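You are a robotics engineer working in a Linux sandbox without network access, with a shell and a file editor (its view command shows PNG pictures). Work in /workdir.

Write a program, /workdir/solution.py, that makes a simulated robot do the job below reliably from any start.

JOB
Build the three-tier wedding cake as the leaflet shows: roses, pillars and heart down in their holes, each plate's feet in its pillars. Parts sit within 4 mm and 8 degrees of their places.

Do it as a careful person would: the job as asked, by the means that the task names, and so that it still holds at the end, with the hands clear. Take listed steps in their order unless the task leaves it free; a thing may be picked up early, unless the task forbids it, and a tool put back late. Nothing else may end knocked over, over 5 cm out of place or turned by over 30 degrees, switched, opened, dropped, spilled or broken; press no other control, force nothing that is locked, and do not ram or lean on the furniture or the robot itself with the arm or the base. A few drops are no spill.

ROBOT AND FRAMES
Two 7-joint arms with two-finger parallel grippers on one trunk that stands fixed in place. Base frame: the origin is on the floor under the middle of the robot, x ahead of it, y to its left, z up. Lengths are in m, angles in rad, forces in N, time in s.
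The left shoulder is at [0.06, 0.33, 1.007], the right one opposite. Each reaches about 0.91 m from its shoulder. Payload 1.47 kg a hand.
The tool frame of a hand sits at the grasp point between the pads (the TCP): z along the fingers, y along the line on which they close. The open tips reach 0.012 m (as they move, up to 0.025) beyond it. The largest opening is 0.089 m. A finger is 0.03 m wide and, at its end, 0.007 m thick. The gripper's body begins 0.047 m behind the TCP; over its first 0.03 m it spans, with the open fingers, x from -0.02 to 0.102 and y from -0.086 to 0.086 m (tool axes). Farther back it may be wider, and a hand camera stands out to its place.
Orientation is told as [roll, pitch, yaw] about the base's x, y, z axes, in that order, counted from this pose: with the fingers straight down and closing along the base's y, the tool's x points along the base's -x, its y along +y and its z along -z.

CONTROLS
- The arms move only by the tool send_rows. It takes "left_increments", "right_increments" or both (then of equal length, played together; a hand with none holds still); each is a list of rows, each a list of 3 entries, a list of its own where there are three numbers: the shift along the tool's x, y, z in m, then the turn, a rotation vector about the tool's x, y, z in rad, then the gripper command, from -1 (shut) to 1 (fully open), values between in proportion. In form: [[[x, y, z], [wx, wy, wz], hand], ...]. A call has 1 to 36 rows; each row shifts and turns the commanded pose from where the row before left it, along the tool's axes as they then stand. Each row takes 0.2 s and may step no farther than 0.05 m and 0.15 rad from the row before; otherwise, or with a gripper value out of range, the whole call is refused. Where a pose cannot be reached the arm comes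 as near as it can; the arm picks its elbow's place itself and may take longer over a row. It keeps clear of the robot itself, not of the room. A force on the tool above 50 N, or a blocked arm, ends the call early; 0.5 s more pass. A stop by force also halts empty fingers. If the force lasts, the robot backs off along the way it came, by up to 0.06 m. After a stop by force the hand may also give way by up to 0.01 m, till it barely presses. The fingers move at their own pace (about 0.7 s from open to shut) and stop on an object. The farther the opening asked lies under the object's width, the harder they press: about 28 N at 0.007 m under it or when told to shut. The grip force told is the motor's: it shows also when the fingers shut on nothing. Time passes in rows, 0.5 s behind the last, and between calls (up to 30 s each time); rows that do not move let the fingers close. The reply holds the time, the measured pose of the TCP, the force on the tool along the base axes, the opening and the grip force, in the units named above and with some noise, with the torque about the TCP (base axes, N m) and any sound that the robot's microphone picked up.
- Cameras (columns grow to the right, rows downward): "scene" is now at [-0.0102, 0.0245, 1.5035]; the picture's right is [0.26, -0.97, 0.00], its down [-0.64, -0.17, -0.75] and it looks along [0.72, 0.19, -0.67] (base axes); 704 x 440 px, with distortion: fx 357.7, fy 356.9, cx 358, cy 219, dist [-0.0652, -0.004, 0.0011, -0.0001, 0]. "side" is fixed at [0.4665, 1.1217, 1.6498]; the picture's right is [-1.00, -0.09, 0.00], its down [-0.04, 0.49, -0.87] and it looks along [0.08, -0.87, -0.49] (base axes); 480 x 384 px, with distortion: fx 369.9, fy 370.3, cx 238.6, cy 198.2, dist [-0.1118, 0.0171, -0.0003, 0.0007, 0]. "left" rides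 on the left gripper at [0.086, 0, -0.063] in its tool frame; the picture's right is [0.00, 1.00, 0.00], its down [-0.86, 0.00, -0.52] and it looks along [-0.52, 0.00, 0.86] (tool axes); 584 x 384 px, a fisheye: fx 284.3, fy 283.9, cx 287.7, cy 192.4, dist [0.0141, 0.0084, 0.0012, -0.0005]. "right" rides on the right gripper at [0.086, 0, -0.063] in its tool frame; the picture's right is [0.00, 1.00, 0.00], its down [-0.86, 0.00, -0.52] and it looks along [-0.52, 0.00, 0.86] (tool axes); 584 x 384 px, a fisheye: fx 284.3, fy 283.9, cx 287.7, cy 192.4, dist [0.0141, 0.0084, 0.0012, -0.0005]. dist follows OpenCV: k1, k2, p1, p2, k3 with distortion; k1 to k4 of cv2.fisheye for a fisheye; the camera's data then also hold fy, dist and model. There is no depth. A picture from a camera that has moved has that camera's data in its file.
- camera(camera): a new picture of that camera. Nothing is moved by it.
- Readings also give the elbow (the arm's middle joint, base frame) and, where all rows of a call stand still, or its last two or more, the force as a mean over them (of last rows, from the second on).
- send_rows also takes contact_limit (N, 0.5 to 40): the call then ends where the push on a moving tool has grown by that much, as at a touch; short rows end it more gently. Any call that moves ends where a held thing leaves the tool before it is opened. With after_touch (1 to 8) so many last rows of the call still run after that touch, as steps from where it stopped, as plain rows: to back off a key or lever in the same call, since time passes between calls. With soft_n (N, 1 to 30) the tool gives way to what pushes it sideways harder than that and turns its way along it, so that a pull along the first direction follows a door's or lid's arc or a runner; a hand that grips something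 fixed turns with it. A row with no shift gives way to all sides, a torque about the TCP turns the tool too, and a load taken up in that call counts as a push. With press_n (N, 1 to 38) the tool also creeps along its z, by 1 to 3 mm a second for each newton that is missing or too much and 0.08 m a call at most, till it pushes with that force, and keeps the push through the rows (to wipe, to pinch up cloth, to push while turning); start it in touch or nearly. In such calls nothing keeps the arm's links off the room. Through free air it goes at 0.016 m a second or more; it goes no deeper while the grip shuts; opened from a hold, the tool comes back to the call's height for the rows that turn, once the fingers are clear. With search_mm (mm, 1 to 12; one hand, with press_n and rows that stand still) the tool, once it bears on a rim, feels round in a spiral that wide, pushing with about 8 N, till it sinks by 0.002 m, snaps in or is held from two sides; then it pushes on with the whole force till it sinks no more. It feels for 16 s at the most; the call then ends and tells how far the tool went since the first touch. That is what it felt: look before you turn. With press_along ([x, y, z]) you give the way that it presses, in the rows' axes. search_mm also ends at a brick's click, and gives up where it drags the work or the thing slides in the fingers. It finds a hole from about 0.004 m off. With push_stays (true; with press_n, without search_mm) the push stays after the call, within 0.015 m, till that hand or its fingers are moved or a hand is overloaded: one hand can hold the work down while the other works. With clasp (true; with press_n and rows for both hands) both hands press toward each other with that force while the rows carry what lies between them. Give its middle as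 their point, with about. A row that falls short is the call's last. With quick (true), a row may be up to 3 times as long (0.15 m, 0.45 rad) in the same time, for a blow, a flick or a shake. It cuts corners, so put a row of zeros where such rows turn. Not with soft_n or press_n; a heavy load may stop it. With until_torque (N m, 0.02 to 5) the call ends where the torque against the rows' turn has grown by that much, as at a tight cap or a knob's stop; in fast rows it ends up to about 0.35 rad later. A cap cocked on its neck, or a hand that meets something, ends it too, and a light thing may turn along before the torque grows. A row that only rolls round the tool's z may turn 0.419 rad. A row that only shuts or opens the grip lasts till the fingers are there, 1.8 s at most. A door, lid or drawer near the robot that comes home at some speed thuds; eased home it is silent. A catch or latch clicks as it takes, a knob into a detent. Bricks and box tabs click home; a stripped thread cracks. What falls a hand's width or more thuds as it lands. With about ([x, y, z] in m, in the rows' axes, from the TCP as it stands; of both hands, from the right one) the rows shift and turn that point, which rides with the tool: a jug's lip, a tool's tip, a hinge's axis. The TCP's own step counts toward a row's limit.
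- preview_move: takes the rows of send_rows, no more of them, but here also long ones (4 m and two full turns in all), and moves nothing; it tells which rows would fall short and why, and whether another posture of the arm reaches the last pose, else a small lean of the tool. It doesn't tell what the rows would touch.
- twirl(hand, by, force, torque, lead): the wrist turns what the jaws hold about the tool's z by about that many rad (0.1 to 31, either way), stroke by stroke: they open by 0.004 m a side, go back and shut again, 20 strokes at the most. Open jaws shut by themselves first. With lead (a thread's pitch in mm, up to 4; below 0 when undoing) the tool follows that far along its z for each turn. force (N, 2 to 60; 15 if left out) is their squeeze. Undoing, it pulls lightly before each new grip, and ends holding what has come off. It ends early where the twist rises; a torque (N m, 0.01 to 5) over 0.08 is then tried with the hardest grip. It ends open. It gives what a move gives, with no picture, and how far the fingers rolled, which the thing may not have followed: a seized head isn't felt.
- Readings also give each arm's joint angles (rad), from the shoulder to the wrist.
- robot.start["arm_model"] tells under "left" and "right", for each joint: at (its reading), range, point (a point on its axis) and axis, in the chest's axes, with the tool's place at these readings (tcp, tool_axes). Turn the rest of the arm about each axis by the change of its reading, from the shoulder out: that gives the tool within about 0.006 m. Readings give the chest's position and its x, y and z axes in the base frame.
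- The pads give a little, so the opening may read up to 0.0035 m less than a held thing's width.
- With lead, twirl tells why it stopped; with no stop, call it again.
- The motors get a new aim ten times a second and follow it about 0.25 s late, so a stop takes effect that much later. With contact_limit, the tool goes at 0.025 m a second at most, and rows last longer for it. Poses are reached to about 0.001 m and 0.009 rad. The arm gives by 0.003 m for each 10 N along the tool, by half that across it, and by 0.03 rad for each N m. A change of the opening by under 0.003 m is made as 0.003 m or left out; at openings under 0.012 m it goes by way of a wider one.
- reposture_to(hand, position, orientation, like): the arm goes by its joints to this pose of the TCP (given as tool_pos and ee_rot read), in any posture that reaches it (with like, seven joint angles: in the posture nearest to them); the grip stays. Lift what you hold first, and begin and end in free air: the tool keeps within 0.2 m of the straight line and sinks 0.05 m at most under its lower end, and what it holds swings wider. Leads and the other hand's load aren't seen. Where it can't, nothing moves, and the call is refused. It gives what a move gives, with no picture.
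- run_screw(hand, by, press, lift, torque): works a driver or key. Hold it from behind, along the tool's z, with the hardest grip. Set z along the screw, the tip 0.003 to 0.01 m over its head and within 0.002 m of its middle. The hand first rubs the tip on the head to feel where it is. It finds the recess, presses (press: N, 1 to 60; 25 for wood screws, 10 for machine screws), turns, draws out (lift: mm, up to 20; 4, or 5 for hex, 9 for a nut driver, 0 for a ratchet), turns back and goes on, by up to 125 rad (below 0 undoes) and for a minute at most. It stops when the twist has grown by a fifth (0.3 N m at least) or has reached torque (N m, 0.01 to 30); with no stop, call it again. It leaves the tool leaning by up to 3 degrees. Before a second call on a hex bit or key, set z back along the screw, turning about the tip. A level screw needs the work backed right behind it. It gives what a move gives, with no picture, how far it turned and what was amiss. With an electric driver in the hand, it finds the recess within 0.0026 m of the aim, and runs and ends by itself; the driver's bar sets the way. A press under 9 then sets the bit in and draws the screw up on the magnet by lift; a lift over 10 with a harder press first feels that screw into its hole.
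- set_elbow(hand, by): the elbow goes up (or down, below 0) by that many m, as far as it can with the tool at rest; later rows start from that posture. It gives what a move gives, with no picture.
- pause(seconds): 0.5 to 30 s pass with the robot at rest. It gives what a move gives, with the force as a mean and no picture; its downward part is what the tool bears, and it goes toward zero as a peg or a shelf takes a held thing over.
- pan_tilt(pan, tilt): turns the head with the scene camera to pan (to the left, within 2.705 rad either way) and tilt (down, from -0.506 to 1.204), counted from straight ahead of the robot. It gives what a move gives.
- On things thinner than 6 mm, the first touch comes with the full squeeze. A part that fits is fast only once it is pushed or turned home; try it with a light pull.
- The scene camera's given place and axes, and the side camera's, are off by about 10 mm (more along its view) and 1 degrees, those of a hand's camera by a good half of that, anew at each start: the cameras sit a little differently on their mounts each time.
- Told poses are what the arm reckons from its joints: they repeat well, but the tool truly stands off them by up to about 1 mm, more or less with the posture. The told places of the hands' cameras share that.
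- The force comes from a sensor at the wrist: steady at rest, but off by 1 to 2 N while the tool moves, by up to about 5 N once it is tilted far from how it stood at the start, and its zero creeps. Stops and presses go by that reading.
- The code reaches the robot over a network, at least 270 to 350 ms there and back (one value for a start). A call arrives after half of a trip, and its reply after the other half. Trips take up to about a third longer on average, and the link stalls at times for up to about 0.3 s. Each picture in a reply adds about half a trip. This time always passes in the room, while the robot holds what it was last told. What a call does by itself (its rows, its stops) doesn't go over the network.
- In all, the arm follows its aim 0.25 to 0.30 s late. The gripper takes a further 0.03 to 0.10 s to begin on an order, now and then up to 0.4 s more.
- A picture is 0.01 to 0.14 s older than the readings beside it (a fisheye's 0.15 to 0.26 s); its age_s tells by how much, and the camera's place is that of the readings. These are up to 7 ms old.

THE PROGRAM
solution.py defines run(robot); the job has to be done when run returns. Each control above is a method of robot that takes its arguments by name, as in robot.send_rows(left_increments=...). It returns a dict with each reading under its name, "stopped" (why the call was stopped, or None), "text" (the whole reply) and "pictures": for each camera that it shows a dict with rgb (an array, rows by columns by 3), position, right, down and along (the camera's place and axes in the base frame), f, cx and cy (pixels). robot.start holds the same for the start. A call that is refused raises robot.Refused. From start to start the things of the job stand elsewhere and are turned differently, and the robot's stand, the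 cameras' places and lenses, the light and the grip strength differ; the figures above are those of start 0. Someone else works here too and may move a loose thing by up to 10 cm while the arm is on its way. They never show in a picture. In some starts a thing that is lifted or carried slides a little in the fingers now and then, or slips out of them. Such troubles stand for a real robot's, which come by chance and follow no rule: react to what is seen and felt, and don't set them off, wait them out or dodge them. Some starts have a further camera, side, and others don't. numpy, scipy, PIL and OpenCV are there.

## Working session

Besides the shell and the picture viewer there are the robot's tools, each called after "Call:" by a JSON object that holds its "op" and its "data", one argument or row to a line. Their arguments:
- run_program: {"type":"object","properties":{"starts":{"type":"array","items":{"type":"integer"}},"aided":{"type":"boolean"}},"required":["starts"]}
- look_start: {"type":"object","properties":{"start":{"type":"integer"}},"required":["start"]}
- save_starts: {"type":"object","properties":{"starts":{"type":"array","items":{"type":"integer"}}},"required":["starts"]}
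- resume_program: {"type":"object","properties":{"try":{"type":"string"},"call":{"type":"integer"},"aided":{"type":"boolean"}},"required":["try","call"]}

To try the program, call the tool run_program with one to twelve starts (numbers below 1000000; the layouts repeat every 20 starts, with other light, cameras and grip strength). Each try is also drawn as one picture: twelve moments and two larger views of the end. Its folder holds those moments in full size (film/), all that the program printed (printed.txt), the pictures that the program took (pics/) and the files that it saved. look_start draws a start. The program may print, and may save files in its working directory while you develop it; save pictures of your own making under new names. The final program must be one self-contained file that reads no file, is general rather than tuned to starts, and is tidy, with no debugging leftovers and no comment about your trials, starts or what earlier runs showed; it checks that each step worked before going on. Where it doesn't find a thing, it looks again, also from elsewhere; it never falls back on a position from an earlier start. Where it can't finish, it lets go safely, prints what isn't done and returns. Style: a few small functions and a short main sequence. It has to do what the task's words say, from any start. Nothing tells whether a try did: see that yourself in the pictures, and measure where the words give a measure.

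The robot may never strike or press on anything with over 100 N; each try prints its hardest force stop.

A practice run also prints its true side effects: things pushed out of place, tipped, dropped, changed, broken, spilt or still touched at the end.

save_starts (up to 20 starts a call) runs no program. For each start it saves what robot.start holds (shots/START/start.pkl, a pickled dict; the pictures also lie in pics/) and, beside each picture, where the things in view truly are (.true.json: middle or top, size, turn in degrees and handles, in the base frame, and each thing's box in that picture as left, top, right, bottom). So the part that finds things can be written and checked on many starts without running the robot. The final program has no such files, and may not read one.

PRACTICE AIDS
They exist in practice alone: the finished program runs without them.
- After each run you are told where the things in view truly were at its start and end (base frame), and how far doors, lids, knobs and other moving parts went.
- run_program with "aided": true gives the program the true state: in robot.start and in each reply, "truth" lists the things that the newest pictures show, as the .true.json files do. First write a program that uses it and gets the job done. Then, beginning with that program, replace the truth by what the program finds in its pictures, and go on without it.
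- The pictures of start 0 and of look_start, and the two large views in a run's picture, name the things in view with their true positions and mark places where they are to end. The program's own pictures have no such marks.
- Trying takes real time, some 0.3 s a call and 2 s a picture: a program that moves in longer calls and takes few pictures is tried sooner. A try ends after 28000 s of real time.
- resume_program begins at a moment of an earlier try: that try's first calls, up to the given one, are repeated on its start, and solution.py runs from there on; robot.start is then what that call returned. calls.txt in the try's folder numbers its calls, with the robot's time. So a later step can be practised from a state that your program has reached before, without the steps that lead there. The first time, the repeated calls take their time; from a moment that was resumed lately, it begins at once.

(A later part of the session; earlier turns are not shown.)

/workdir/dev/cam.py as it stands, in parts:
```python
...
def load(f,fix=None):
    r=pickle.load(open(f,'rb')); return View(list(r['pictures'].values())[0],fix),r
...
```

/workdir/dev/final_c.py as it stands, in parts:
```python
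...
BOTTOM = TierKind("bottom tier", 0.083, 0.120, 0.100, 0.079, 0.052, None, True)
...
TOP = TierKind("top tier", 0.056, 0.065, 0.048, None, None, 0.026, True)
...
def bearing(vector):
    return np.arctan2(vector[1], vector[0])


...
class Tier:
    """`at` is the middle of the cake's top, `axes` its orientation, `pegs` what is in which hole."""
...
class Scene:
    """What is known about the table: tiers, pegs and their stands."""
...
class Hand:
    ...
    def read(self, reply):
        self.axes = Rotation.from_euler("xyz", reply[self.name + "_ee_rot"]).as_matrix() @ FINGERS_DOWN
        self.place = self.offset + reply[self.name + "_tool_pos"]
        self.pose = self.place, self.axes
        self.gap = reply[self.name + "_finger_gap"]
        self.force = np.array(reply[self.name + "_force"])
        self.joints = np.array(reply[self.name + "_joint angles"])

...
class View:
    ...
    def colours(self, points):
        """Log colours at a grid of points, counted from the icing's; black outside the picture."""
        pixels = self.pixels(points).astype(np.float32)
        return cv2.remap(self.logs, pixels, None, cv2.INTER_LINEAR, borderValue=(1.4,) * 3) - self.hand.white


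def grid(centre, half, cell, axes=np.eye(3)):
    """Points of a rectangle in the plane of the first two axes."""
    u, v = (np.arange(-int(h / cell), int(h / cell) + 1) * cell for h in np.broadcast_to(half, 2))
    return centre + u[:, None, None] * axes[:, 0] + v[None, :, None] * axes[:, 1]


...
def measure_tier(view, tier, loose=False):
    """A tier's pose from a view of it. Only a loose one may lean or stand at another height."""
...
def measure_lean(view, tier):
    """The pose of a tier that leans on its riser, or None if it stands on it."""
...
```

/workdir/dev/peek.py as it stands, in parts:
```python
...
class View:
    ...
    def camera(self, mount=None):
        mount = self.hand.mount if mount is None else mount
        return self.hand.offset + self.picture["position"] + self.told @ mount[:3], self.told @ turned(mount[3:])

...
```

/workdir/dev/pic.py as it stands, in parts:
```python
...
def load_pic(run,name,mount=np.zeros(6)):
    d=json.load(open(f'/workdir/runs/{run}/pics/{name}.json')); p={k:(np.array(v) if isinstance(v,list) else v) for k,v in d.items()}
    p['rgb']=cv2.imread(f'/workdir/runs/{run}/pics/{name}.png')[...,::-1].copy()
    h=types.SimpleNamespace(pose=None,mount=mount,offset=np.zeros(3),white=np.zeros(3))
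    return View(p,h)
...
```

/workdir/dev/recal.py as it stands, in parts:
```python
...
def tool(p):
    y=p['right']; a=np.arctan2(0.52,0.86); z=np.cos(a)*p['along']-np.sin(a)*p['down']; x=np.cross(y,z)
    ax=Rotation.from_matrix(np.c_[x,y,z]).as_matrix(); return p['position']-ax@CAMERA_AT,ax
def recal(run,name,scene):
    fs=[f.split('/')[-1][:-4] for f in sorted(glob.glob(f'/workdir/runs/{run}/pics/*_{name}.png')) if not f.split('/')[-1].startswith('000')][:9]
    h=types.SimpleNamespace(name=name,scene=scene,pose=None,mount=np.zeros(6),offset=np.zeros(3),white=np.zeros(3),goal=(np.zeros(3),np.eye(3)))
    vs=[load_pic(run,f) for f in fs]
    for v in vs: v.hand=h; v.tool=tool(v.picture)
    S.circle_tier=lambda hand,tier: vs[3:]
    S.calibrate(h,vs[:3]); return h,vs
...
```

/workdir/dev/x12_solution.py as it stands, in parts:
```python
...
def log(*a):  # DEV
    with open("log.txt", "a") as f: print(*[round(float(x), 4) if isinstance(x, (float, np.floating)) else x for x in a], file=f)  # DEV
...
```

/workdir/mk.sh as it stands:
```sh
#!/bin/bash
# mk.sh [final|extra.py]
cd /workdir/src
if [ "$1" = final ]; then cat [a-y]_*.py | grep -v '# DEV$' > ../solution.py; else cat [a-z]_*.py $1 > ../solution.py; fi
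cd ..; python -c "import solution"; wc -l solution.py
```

View /workdir/dev/m.png

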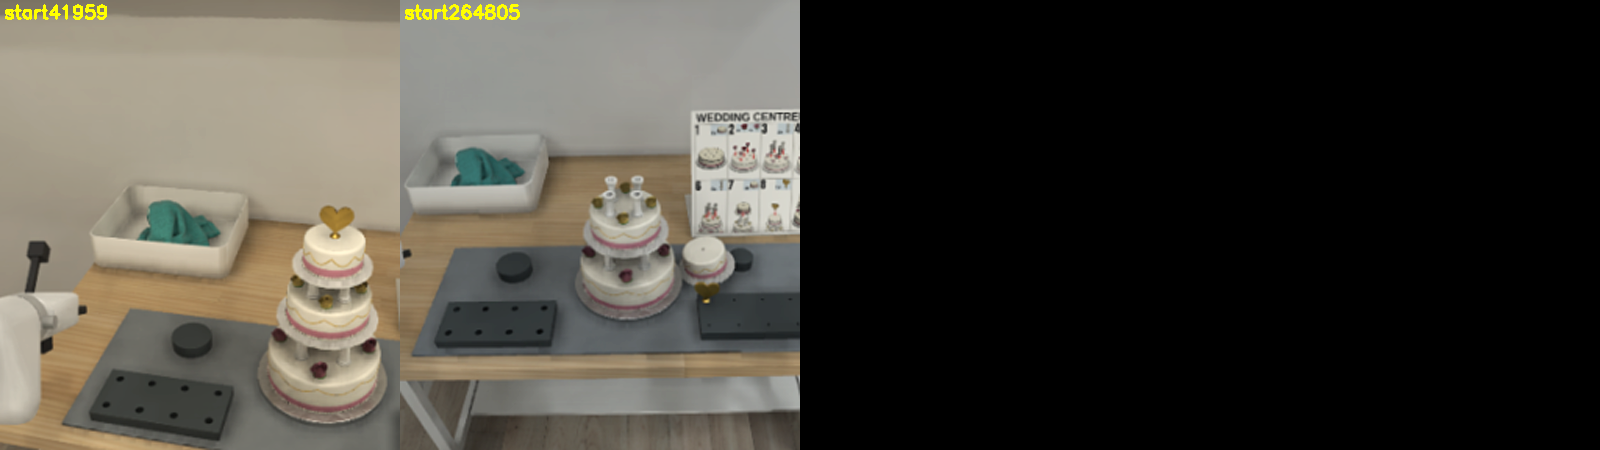

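```bash
cd /workdir; d=runs/068_start264805; sed -n '385,450p' $d/calls.txt | tr '\n' ';'; echo; ls $d/pics | grep png | tail -60 | tr '\n' ' '; cat dev/pic.py; cat dev/res.py; cat src/x13.py src/x14.py src/x15.py
```

```text
385 705.3 s send_rows;386 706.8 s send_rows;387 707.1 s camera;388 707.6 s camera;389 709.1 s send_rows;390 711.7 s reposture_to;391 714.1 s reposture_to;392 715.1 s send_rows;393 717.4 s send_rows;394 720.3 s send_rows;395 721.7 s send_rows;396 725.0 s send_rows;397 727.5 s send_rows;398 729.7 s send_rows;399 731.1 s send_rows;400 733.0 s send_rows;401 735.3 s send_rows;402 736.5 s send_rows;403 738.2 s send_rows;404 740.2 s reposture_to;405 741.3 s send_rows;406 742.5 s send_rows;407 744.2 s send_rows;408 745.8 s reposture_to;409 747.3 s reposture_to;410 749.7 s reposture_to;411 750.8 s send_rows;412 752.0 s send_rows;413 753.5 s send_rows;414 755.6 s reposture_to;415 756.7 s send_rows;416 757.0 s camera;417 759.6 s reposture_to;418 760.6 s send_rows;419 760.9 s camera;420 763.0 s reposture_to;421 764.1 s send_rows;422 764.4 s camera;423 766.5 s reposture_to;424 767.6 s send_rows;425 769.8 s reposture_to;426 770.8 s send_rows;427 771.1 s camera;428 774.5 s reposture_to;429 775.5 s send_rows;430 775.8 s camera;431 779.1 s reposture_to;432 780.1 s send_rows;433 780.4 s camera;434 783.0 s reposture_to;435 784.1 s send_rows;436 787.6 s reposture_to;437 788.7 s send_rows;438 791.5 s reposture_to;439 793.3 s send_rows;440 793.6 s camera;441 794.1 s camera;442 796.4 s send_rows;443 798.0 s send_rows;444 800.0 s reposture_to;445 801.1 s send_rows;446 802.4 s send_rows;447 804.0 s send_rows;448 805.7 s reposture_to;449 806.8 s send_rows;450 808.0 s send_rows;
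326_right.png 334_right.png 339_right.png 344_right.png 351_right.png 357_right.png 364_left.png 371_left.png 377_left.png 380_left.png 387_left.png 395_left.png 399_left.png 406_left.png 411_left.png 416_left.png 423_left.png 428_left.png 437_left.png 438_right.png 467_left.png 470_left.png 473_left.png 478_right.png 481_right.png 484_right.png 492_left.png 493_right.png 506_left.png 509_left.png 512_left.png 518_right.png 521_right.png 524_right.png 531_left.png 532_right.png 546_left.png 549_left.png 552_left.png 557_right.png 560_right.png 563_right.png 570_left.png 571_right.png 585_left.png 588_left.png 591_left.png 596_right.png 599_right.png 602_right.png 609_left.png 610_right.png 624_left.png 627_left.png 630_left.png 635_right.png 638_right.png 641_right.png 649_left.png 650_right.png import sys,json,cv2,numpy as np,types
sys.path.insert(0,'/workdir')
from solution import *
def load_pic(run,name,mount=np.zeros(6)):
    d=json.load(open(f'/workdir/runs/{run}/pics/{name}.json')); p={k:(np.array(v) if isinstance(v,list) else v) for k,v in d.items()}
    p['rgb']=cv2.imread(f'/workdir/runs/{run}/pics/{name}.png')[...,::-1].copy()
    h=types.SimpleNamespace(pose=None,mount=mount,offset=np.zeros(3),white=np.zeros(3))
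    return View(p,h)
def spots(view,points):
    cell = norm(points[1, 0] - points[0, 0])
    image = brightness(view.colours(points))
    kernel = np.ones((int(0.02 / cell) | 1,) * 2)
    ground = cv2.morphologyEx(cv2.GaussianBlur(image, (0, 0), 0.0005 / cell), cv2.MORPH_CLOSE, kernel)
    excess = 0.78 - image / ground
    count, labels, stats, _ = cv2.connectedComponentsWithStats((excess > 0).astype(np.uint8))
    for label in range(1, count):
        left, top, width, height, area = stats[label]; window = np.s_[top:top + height, left:left + width]
        diameter = 2 * cell * np.sqrt(area / np.pi)
        if 0.004<diameter<0.02: yield points[window][labels[window]==label].mean(0), diameter, width/height, area/width/height, ground[window].min()/np.percentile(ground,95), (image/ground)[window].min()
if __name__=='__main__':
    np.set_printoptions(precision=4,suppress=True)
    tier=Tier(MIDDLE,[0.781,0.056,0.946],radians(1))
    for n in ('431_left','481_left','496_left'):
        v=load_pic('058_start123450',n); H=tier.holes()[0]
        for p,*r in spots(v,grid(tier.at,0.074,0.0004)):
            i=norm(H-p,axis=1).argmin(); print(n,i,((p-H[i])*1e3).round(1)[:2],np.round(r,4))
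import base64,sys,os
run,n=sys.argv[1:3]; d=f'/workdir/runs/{run}/'
os.system('cd /workdir; ./mk.sh '+' '.join(sys.argv[3:]))
open('/workdir/solution.py','a').write('RESUME = %r\n' % base64.b64encode(open(d+'state_%s.pkl'%n,'rb').read()))
t=[float(l.split()[-1]) for l in open(d+'log.txt') if l.startswith('CHECKPOINT '+n.replace('_',' '))][-1]
print([l.strip() for l in open(d+'calls.txt') if abs(float(l.split()[1])-t)<0.06])


_follow = Hand.follow
def tell(hand, tag):
    for t in hand.robot.camera(camera="scene").get("truth", []):
        if t["name"].startswith("top c"):
            c = hand.axes.T @ (np.array(t["centre"]) + hand.offset - hand.place) * 1e3
            print(tag, t["centre"], t["yaw"], t["tilt"], "tool", c.round(1), "bite %.1f" % (65 - np.hypot(c[0] + 15, max(0, c[2] - 24))), "gap", hand.gap, "F", hand.force)
            return
    print(tag, "not listed")
def follow(self, poses, **o):
    r = _follow(self, poses, **o); tell(self, len(poses)); return r
def run_resumed(robot):
    robot.pan_tilt(pan=-0.92, tilt=0.7)
    hands = resumed(robot); hand = hands[1]; top = hand.scene.tiers[TOP]; top.at = np.array([0.8283, -0.2335, 0.819])
    Hand.follow = follow
    rim = Rim(hand, top); hand.opening = rim.gap; hand.goal = rim.around(); tell(hand, "start")
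    with suppress(Trouble): lift_tier(hand, top, rim)


def run_resumed(robot):
    hands = resumed(robot); helper, hand = hands; top = hand.scene.tiers[TOP]
    watch(helper, top.at + 0.2 * UP + [0, 0.1, 0]); helper.rest()
    home = top.at.copy()
    for i in range(10):
        watch(hand, home)
        view = hand.look()
        if measure_lean(view, top): print("leans"); return
        top.settle(measure_tier(view, top))
        rim = Rim(hand, top); reach_rim(hand, rim, rim.around())
        hand.set_gap(0.0); g = hand.gap
        hand.move(rim.pose(np.arcsin(0.026 / rim.span)), **SLOWLY)
        hand.move(rim.pose(rise=0.03), **SLOWLY)
        hand.look()
        print(i, top.at, round(np.degrees(top.yaw)), g, hand.gap)
        rim.slide = (home - top.at) @ rim.inward - 0.003
        hand.move(rim.pose(np.arcsin(0.026 / rim.span)), **SLOWLY)
        hand.release(rim.gap); hand.move(rim.around(), **SLOWLY)
        hand.move((hand.goal[0] + 0.027 * hand.goal[1][:, 0], hand.goal[1]), step=0.006)


_place, _hover = place_tier, hover_tier
LEFT = {MIDDLE: 1, TOP: 1}
def hover_tier(hand, helper, goal, over_hand):
    kind = goal.kind
    seen = measure_tier(helper.look(), Tier(kind, np.r_[goal.at[:2], hand.place[2] + over_hand], goal.yaw), loose=True)
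    c = hand.axes.T @ (seen.at - hand.place) * 1e3
    print("%s %.1f/%.0f" % (kind.name[0], kind.plate * 1e3 - np.hypot(c[0] + 15, c[2] - 24), np.degrees(seen.yaw - goal.yaw)), end="; ")
    _hover(hand, helper, goal, over_hand)
    if LEFT[kind]:
        LEFT[kind] -= 1
        raise Trouble("practice")
def place_tier(hands, tier, below, pillar):
    while True:
        try:
            return _place(hands, tier, below, pillar)
        except Trouble as trouble:
            if str(trouble) != "practice": raise
            log("PRACTICE put back")
```

View /workdir/runs/068_start264805/film.png

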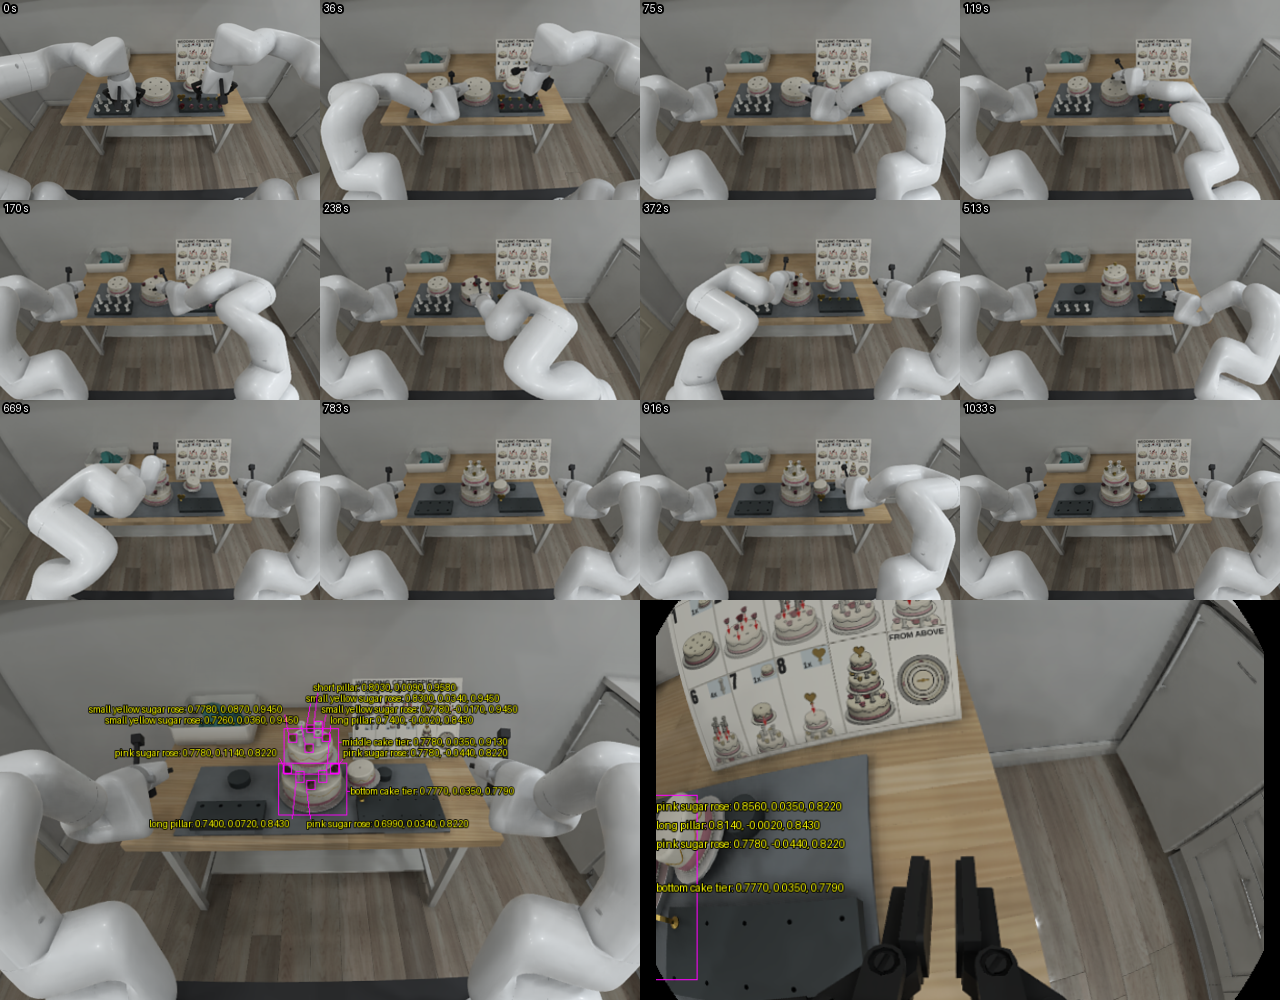

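```bash
cd /workdir; ./mk.sh; python - <<'EOF'
import cv2,numpy as np
d='/workdir/runs/068_start264805/pics/'
ims=[cv2.imread(d+n+'.png') for n in('438_right','493_right','481_right','484_right')]
ims=[cv2.resize(np.clip(i*(220/np.percentile(i,99)),0,255).astype(np.uint8),None,fx=1.3,fy=1.3) for i in ims]
cv2.imwrite('/workdir/dev/m.png',np.vstack([np.hstack(ims[:2]),np.hstack(ims[2:])]))
EOF
cat > dev/lean1.py <<'EOF'
import sys; sys.path.insert(0,'/workdir/dev')
from recal import *
S.log=lambda *a:0
np.set_printoptions(precision=4)
run='068_start264805'; sc=Scene(); L,_=recal(run,'left',sc); R,_=recal(run,'right',sc)
def pic(n):
    v=load_pic(run,n); v.hand=R; v.tool=tool(v.picture); return v
print(sc.tiers[BOTTOM].at, R.offset)
S.log=print
t=measure_tier(pic('438_right'),Tier(TOP,[0.837,-0.225,sc.mat+.081],0)); t.handled=True
l=measure_lean(pic('493_right'),t); print(l.at,np.degrees([np.arccos(l.axes[2,2]),bearing(l.axes[:,2]),l.yaw]))
EOF
python dev/lean1.py; cp dev/final_c.py solution.py
```

```text
1370 solution.py
[0.7788 0.0353 0.8218] [-0.0003 -0.0005  0.0013]
garland 0.002682385071588227 0.6847716736150522
measured top tier [ 0.8378 -0.2254  0.8198] [0.     0.     0.6848] 1 4.3409528416304966e-06
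lean 1.1216587573289871 -0.16976036131381989 [ 0.8129 -0.1323  0.8066] [ 11.5 105. ]
[ 0.8141 -0.1324  0.8067] [ 11.5    105.       0.9607]
```

View /workdir/dev/m.png

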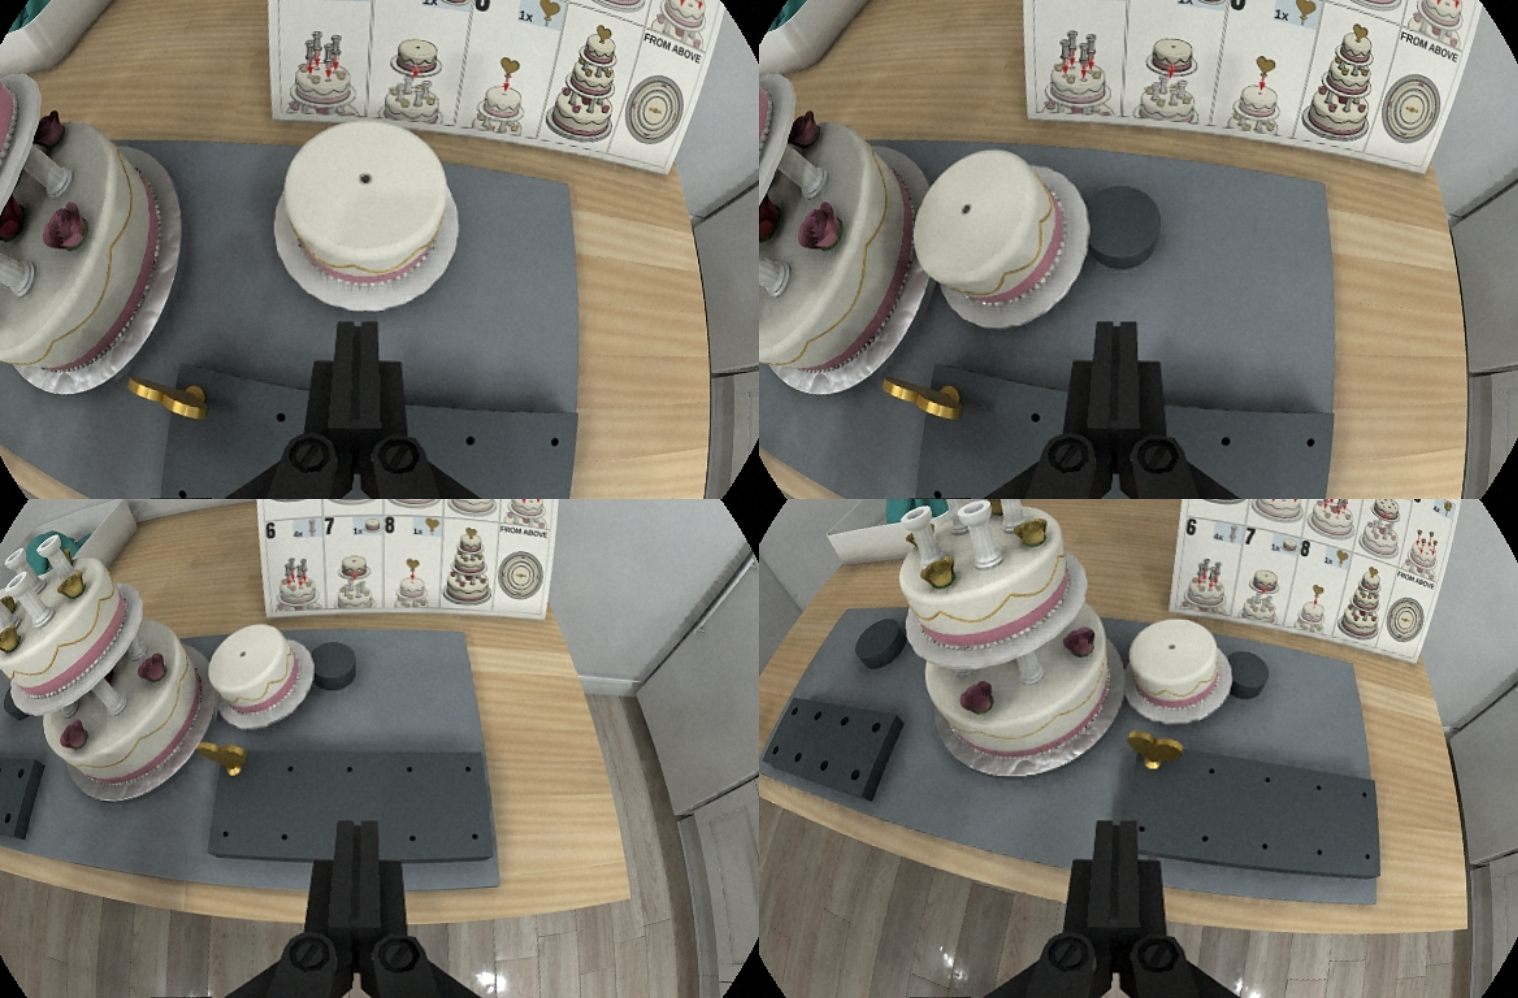

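```bash
cd /workdir; cat dev/bites.py; cat > solution.py <<'EOF'
def run(robot):
    def show(tag, r):
        print(tag, r["clock"], r["right_tool_pos"], r["right_ee_rot"], "gap", r["right_finger_gap"], "G", r["right_grasp_force"], "F", r["right_force"], "M", r["right_moment"], r["stopped"])
    show("start", robot.start)
    show("cam", robot.camera(camera="right"))
    for i in range(3):
        show("pause", robot.pause(seconds=1.0))
    show("cam", robot.camera(camera="right"))
EOF
```

```text
import sys,glob,re,numpy as np
for pat in sys.argv[1:]:
  out={'m':[],'t':[]}
  for f in sorted(glob.glob('/workdir/runs/%s_start*/log.txt'%pat)):
    tier='';first=True;downs=0
    for l in open(f):
        if l.startswith('=== tier'): tier=l.split()[2][0]; first=True; downs=0
        if l.startswith('  held') and first:
            c=[float(x) for x in re.findall(r'-?\d+\.?\d*',l)]; first=False
            out[tier].append('%.0f'%({'m':85,'t':65}[tier]-np.hypot(c[0]+15,c[2]-24)))
        if l.startswith('tier down'):
            downs+=1
            if downs>1: out[tier][-1]+='*'
  print(pat,'M',' '.join(out['m']),'| T',' '.join(out['t']))
```

Call:
{"op": "resume_program", "data": {
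  "try": "068_start264805",
  "call": 397
}}

```text
start 264805: the program crashed; ended at 728 s after 1 calls; force stops 0; side effects: tier top is still touched; picture: runs/069_start264805/film.png
truly, at the start (base frame, m): bottom cake tier middle [0.777, 0.035, 0.779], turned -90.0 degrees; pink sugar rose middle [0.627, -0.37, 0.762], turned -90.0 degrees; pink sugar rose middle [0.627, -0.31, 0.762], turned -90.0 degrees; pink sugar rose middle [0.627, -0.25, 0.762], turned -90.0 degrees; pink sugar rose middle [0.627, -0.19, 0.762], turned -90.0 degrees; large red sugar rose middle [0.627, -0.13, 0.765], turned -90.0 degrees; long pillar middle [0.682, 0.21, 0.783], turned -90.0 degrees; long pillar middle [0.682, 0.272, 0.783], turned -90.0 degrees; long pillar middle [0.682, 0.334, 0.783], turned -90.0 degrees; long pillar middle [0.682, 0.396, 0.783], turned -90.0 degrees; middle cake tier middle [0.822, 0.3, 0.79], turned -90.0 degrees; small yellow sugar rose middle [0.697, -0.37, 0.76], turned -90.0 degrees; small yellow sugar rose middle [0.697, -0.31, 0.76], turned -90.0 degrees; small yellow sugar rose middle [0.697, -0.25, 0.76], turned -90.0 degrees; small yellow sugar rose middle [0.697, -0.19, 0.76], turned -90.0 degrees; short pillar middle [0.617, 0.21, 0.773], turned -90.0 degrees
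truly, at the end (base frame, m): bottom cake tier middle [0.777, 0.035, 0.779], turned -90.0 degrees; pink sugar rose middle [0.699, 0.034, 0.822], turned -91.0 degrees; pink sugar rose middle [0.778, -0.044, 0.822], turned -91.0 degrees; pink sugar rose middle [0.778, 0.114, 0.822], turned -92.0 degrees; pink sugar rose middle [0.856, 0.035, 0.822], turned -93.0 degrees; large red sugar rose middle [0.777, 0.034, 0.825], turned -88.0 degrees; long pillar middle [0.814, -0.002, 0.843], turned -90.0 degrees; long pillar middle [0.814, 0.072, 0.843], turned -90.0 degrees; long pillar middle [0.74, -0.002, 0.843], turned -90.0 degrees; long pillar middle [0.74, 0.072, 0.843], turned -90.0 degrees; middle cake tier middle [0.778, 0.035, 0.913], turned -91.0 degrees; small yellow sugar rose middle [0.726, 0.036, 0.945], turned -92.0 degrees; small yellow sugar rose middle [0.778, -0.017, 0.945], turned -92.0 degrees; small yellow sugar rose middle [0.778, 0.087, 0.945], turned -88.0 degrees; small yellow sugar rose middle [0.83, 0.034, 0.945], turned -91.0 degrees; short pillar middle [0.803, 0.009, 0.958], turned -90.0 degrees
start 727.5 [0.8384, -0.3001, 0.8144] [-1.569, 0.002, 2.129] gap 0.004 G 23.0 F [0.3, -0.1, -1.9] M [-0.08, -0.06, 0.04] None
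Traceback (most recent call last):
  File "solution.py", line 5, in run
    show("cam", robot.camera(camera="right"))
    ~~~~^^^^^^^^^^^^^^^^^^^^^^^^^^^^^^^^^^^^^
  File "solution.py", line 3, in show
    print(tag, r["clock"], r["right_tool_pos"], r["right_ee_rot"], "gap", r["right_finger_gap"], "G", r["right_grasp_force"], "F", r["right_force"], "M", r["right_moment"], r["stopped"])
               ~^^^^^^^^^
KeyError: 'clock'
```

```bash
cd /workdir; cp dev/final_c.py solution.py; d=runs/$(ls runs | tail -1); ls $d/pics; for f in runs/06[013]_*/log.txt; do awk '/=== tier top/{p=1} /=== peg heart/{p=0} p' $f | grep -E "^right rows" | sed -E 's/.*rows ([0-9]+) .*gap ([0-9.]+) t.*/\1:\2/' | tail -n +6 | head -8 | tr '\n' ' '; awk '/=== tier top/{p=1} p' $f | grep held | head -1; done
```

```text
449_right.json
449_right.png
9:0.0267 1:0.0084 12:0.0039 8:0.0039 33:0.0039 4:0.0039 1:0.0039 16:0.0039   held [-73.4 -54.1  40.3]
10:0.0269 1:0.0082 12:0.0041 8:0.0041 33:0.0041 4:0.0041 1:0.0041 16:0.0041   held [-69.5 -54.2  35.1]
10:0.0269 1:0.0088 12:0.0038 8:0.0038 33:0.0038 4:0.0038 1:0.0038 16:0.0038   held [-68.9 -54.2  36.2]
9:0.0267 1:0.0083 12:0.004 8:0.004 33:0.004 6:0.004 1:0.004 16:0.004   held [-69.4 -53.8  34. ]
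9:0.0269 1:0.008 12:0.0038 8:0.0038 33:0.0038 3:0.0038 1:0.0038 16:0.0038   held [-69.5 -53.9  35.7]
10:0.0267 1:0.0084 12:0.0041 8:0.0041 33:0.0041 4:0.0041 1:0.0041 16:0.0041   held [-68.3 -54.   34.8]
10:0.0268 1:0.0084 12:0.004 8:0.004 33:0.004 5:0.004 1:0.004 16:0.004   held [-70.  -54.3  34.7]
10:0.0269 1:0.008 12:0.004 8:0.004 33:0.004 5:0.004 1:0.004 16:0.004   held [-69.4 -53.9  34.7]
10:0.0269 1:0.0084 12:0.0038 8:0.0038 33:0.0038 3:0.0038 1:0.0038 16:0.0038   held [-72.  -54.   37.7]
10:0.0269 1:0.0084 12:0.004 8:0.004 33:0.004 5:0.004 2:0.004 16:0.004   held [-71.  -54.5  34.7]
9:0.0268 1:0.0084 12:0.004 8:0.004 33:0.004 4:0.004 2:0.004 16:0.004   held [-71.2 -54.   35.3]
```

```bash
cd /workdir; python dev/bites.py 031 032 033 034 035 036 037 038 039 040 045 046 047 048 049 050 051 052 053 054 055 056 057 060 061 063 | grep -v "M  | T $"; ./mk.sh >/dev/null; python - <<'EOF'
import sys; sys.path.insert(0,'/workdir/dev')
from recal import *
import pickle,re
S.log=lambda *a:0
def tile(v):
    place,axes=v.tool
    pts=grid(place+axes@[-0.03,-0.002*1,0.01],(0.06,0.06),0.0003,axes[:,[2,0,1]])
    c=np.exp(v.colours(pts)); return np.clip(c/np.percentile(c,99)*230,0,255).astype(np.uint8)[...,::-1]
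sc=Scene(); L,_=recal('068_start264805','left',sc); R,_=recal('068_start264805','right',sc)
ims=[cv2.imread('/workdir/runs/069_start264805/pics/449_right.png')]
for run in('061_start8101','061_start27342','060_start123450'):
    t=open(f'/workdir/runs/{run}/log.txt').read().split('=== tier top')[1].split('  held')[0]
    n=int(re.findall(r'picture (\d+) right',t)[-1]); ims.append(pickle.load(open(f'/workdir/runs/{run}/v{n:03d}.pkl','rb'))['picture']['rgb'][...,::-1])
ims=[cv2.resize(np.clip(i*(230/np.percentile(i,99)),0,255).astype(np.uint8)[100:384,120:460],None,fx=2,fy=2,interpolation=cv2.INTER_CUBIC) for i in ims]
cv2.imwrite('/workdir/dev/m.png',np.vstack([np.hstack(ims[:2]),np.hstack(ims[2:])]))
EOF
cp dev/final_c.py solution.py
```

```text
032 M 13 15 14 14 13 14 15 12 | T 8 9 7 10 9 7 10 8
038 M 13 | T 7
048 M  | T 13
049 M 11 13 | T 
052 M 14 13 12 13 11 12 12 12 11 14 13 13 | T 15 15 14 12 11 12 13 13 14 14 13 13 14 12 14 13 15 14 7 10
053 M 14 9 12 13 12 11 12 12 11 10 13 13 | T 10 12 11 16 14 9 10 13 12 3****** 3 13 5 1 12 8 13 12 6 12
056 M  | T 7
057 M 11 11 12 12 13 12 13 12 | T 10 12 10 12 10 13 9 13
060 M 13 15 11 | T 4 9 10
061 M 14 13 13 13 15 13 | T 10 9 11 9 10 6
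063 M 14 14 | T 8 8
```

View /workdir/dev/m.png

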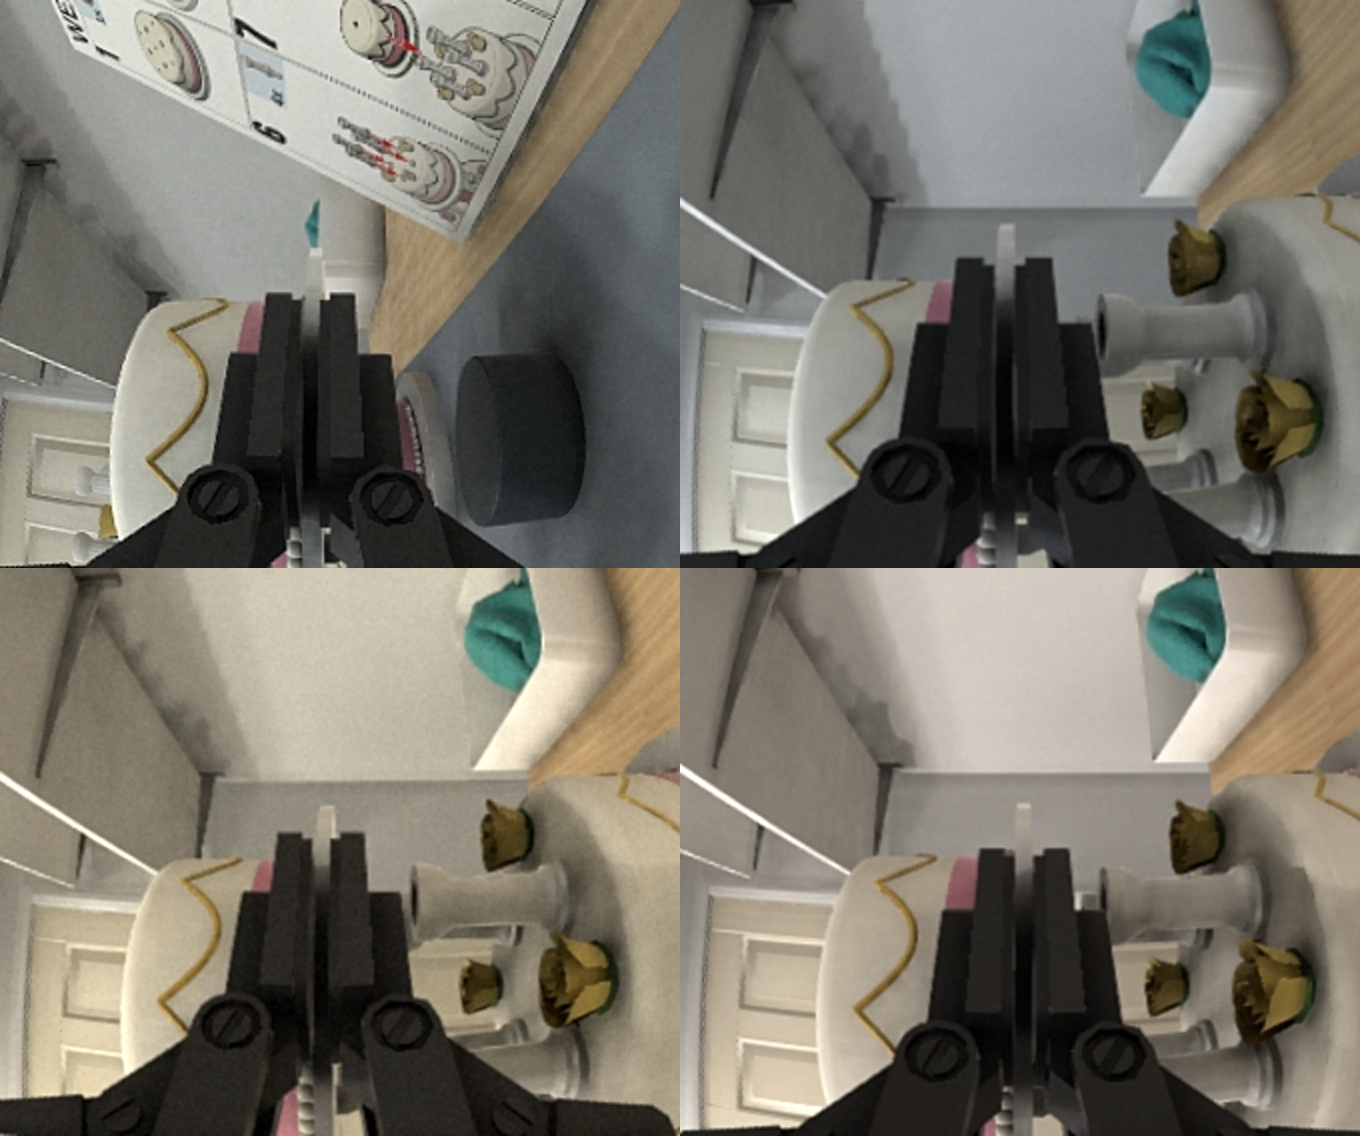

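```bash
cd /workdir && md5sum solution.py dev/final_c.py && wc -l solution.py && ls | head -50
```

```text
370e00a2d2fa36467f5d4ae2a41d680f  solution.py
370e00a2d2fa36467f5d4ae2a41d680f  dev/final_c.py
1290 solution.py
dev
log.txt
mk.sh
pics
runs
shots
solution.py
src
start0
```

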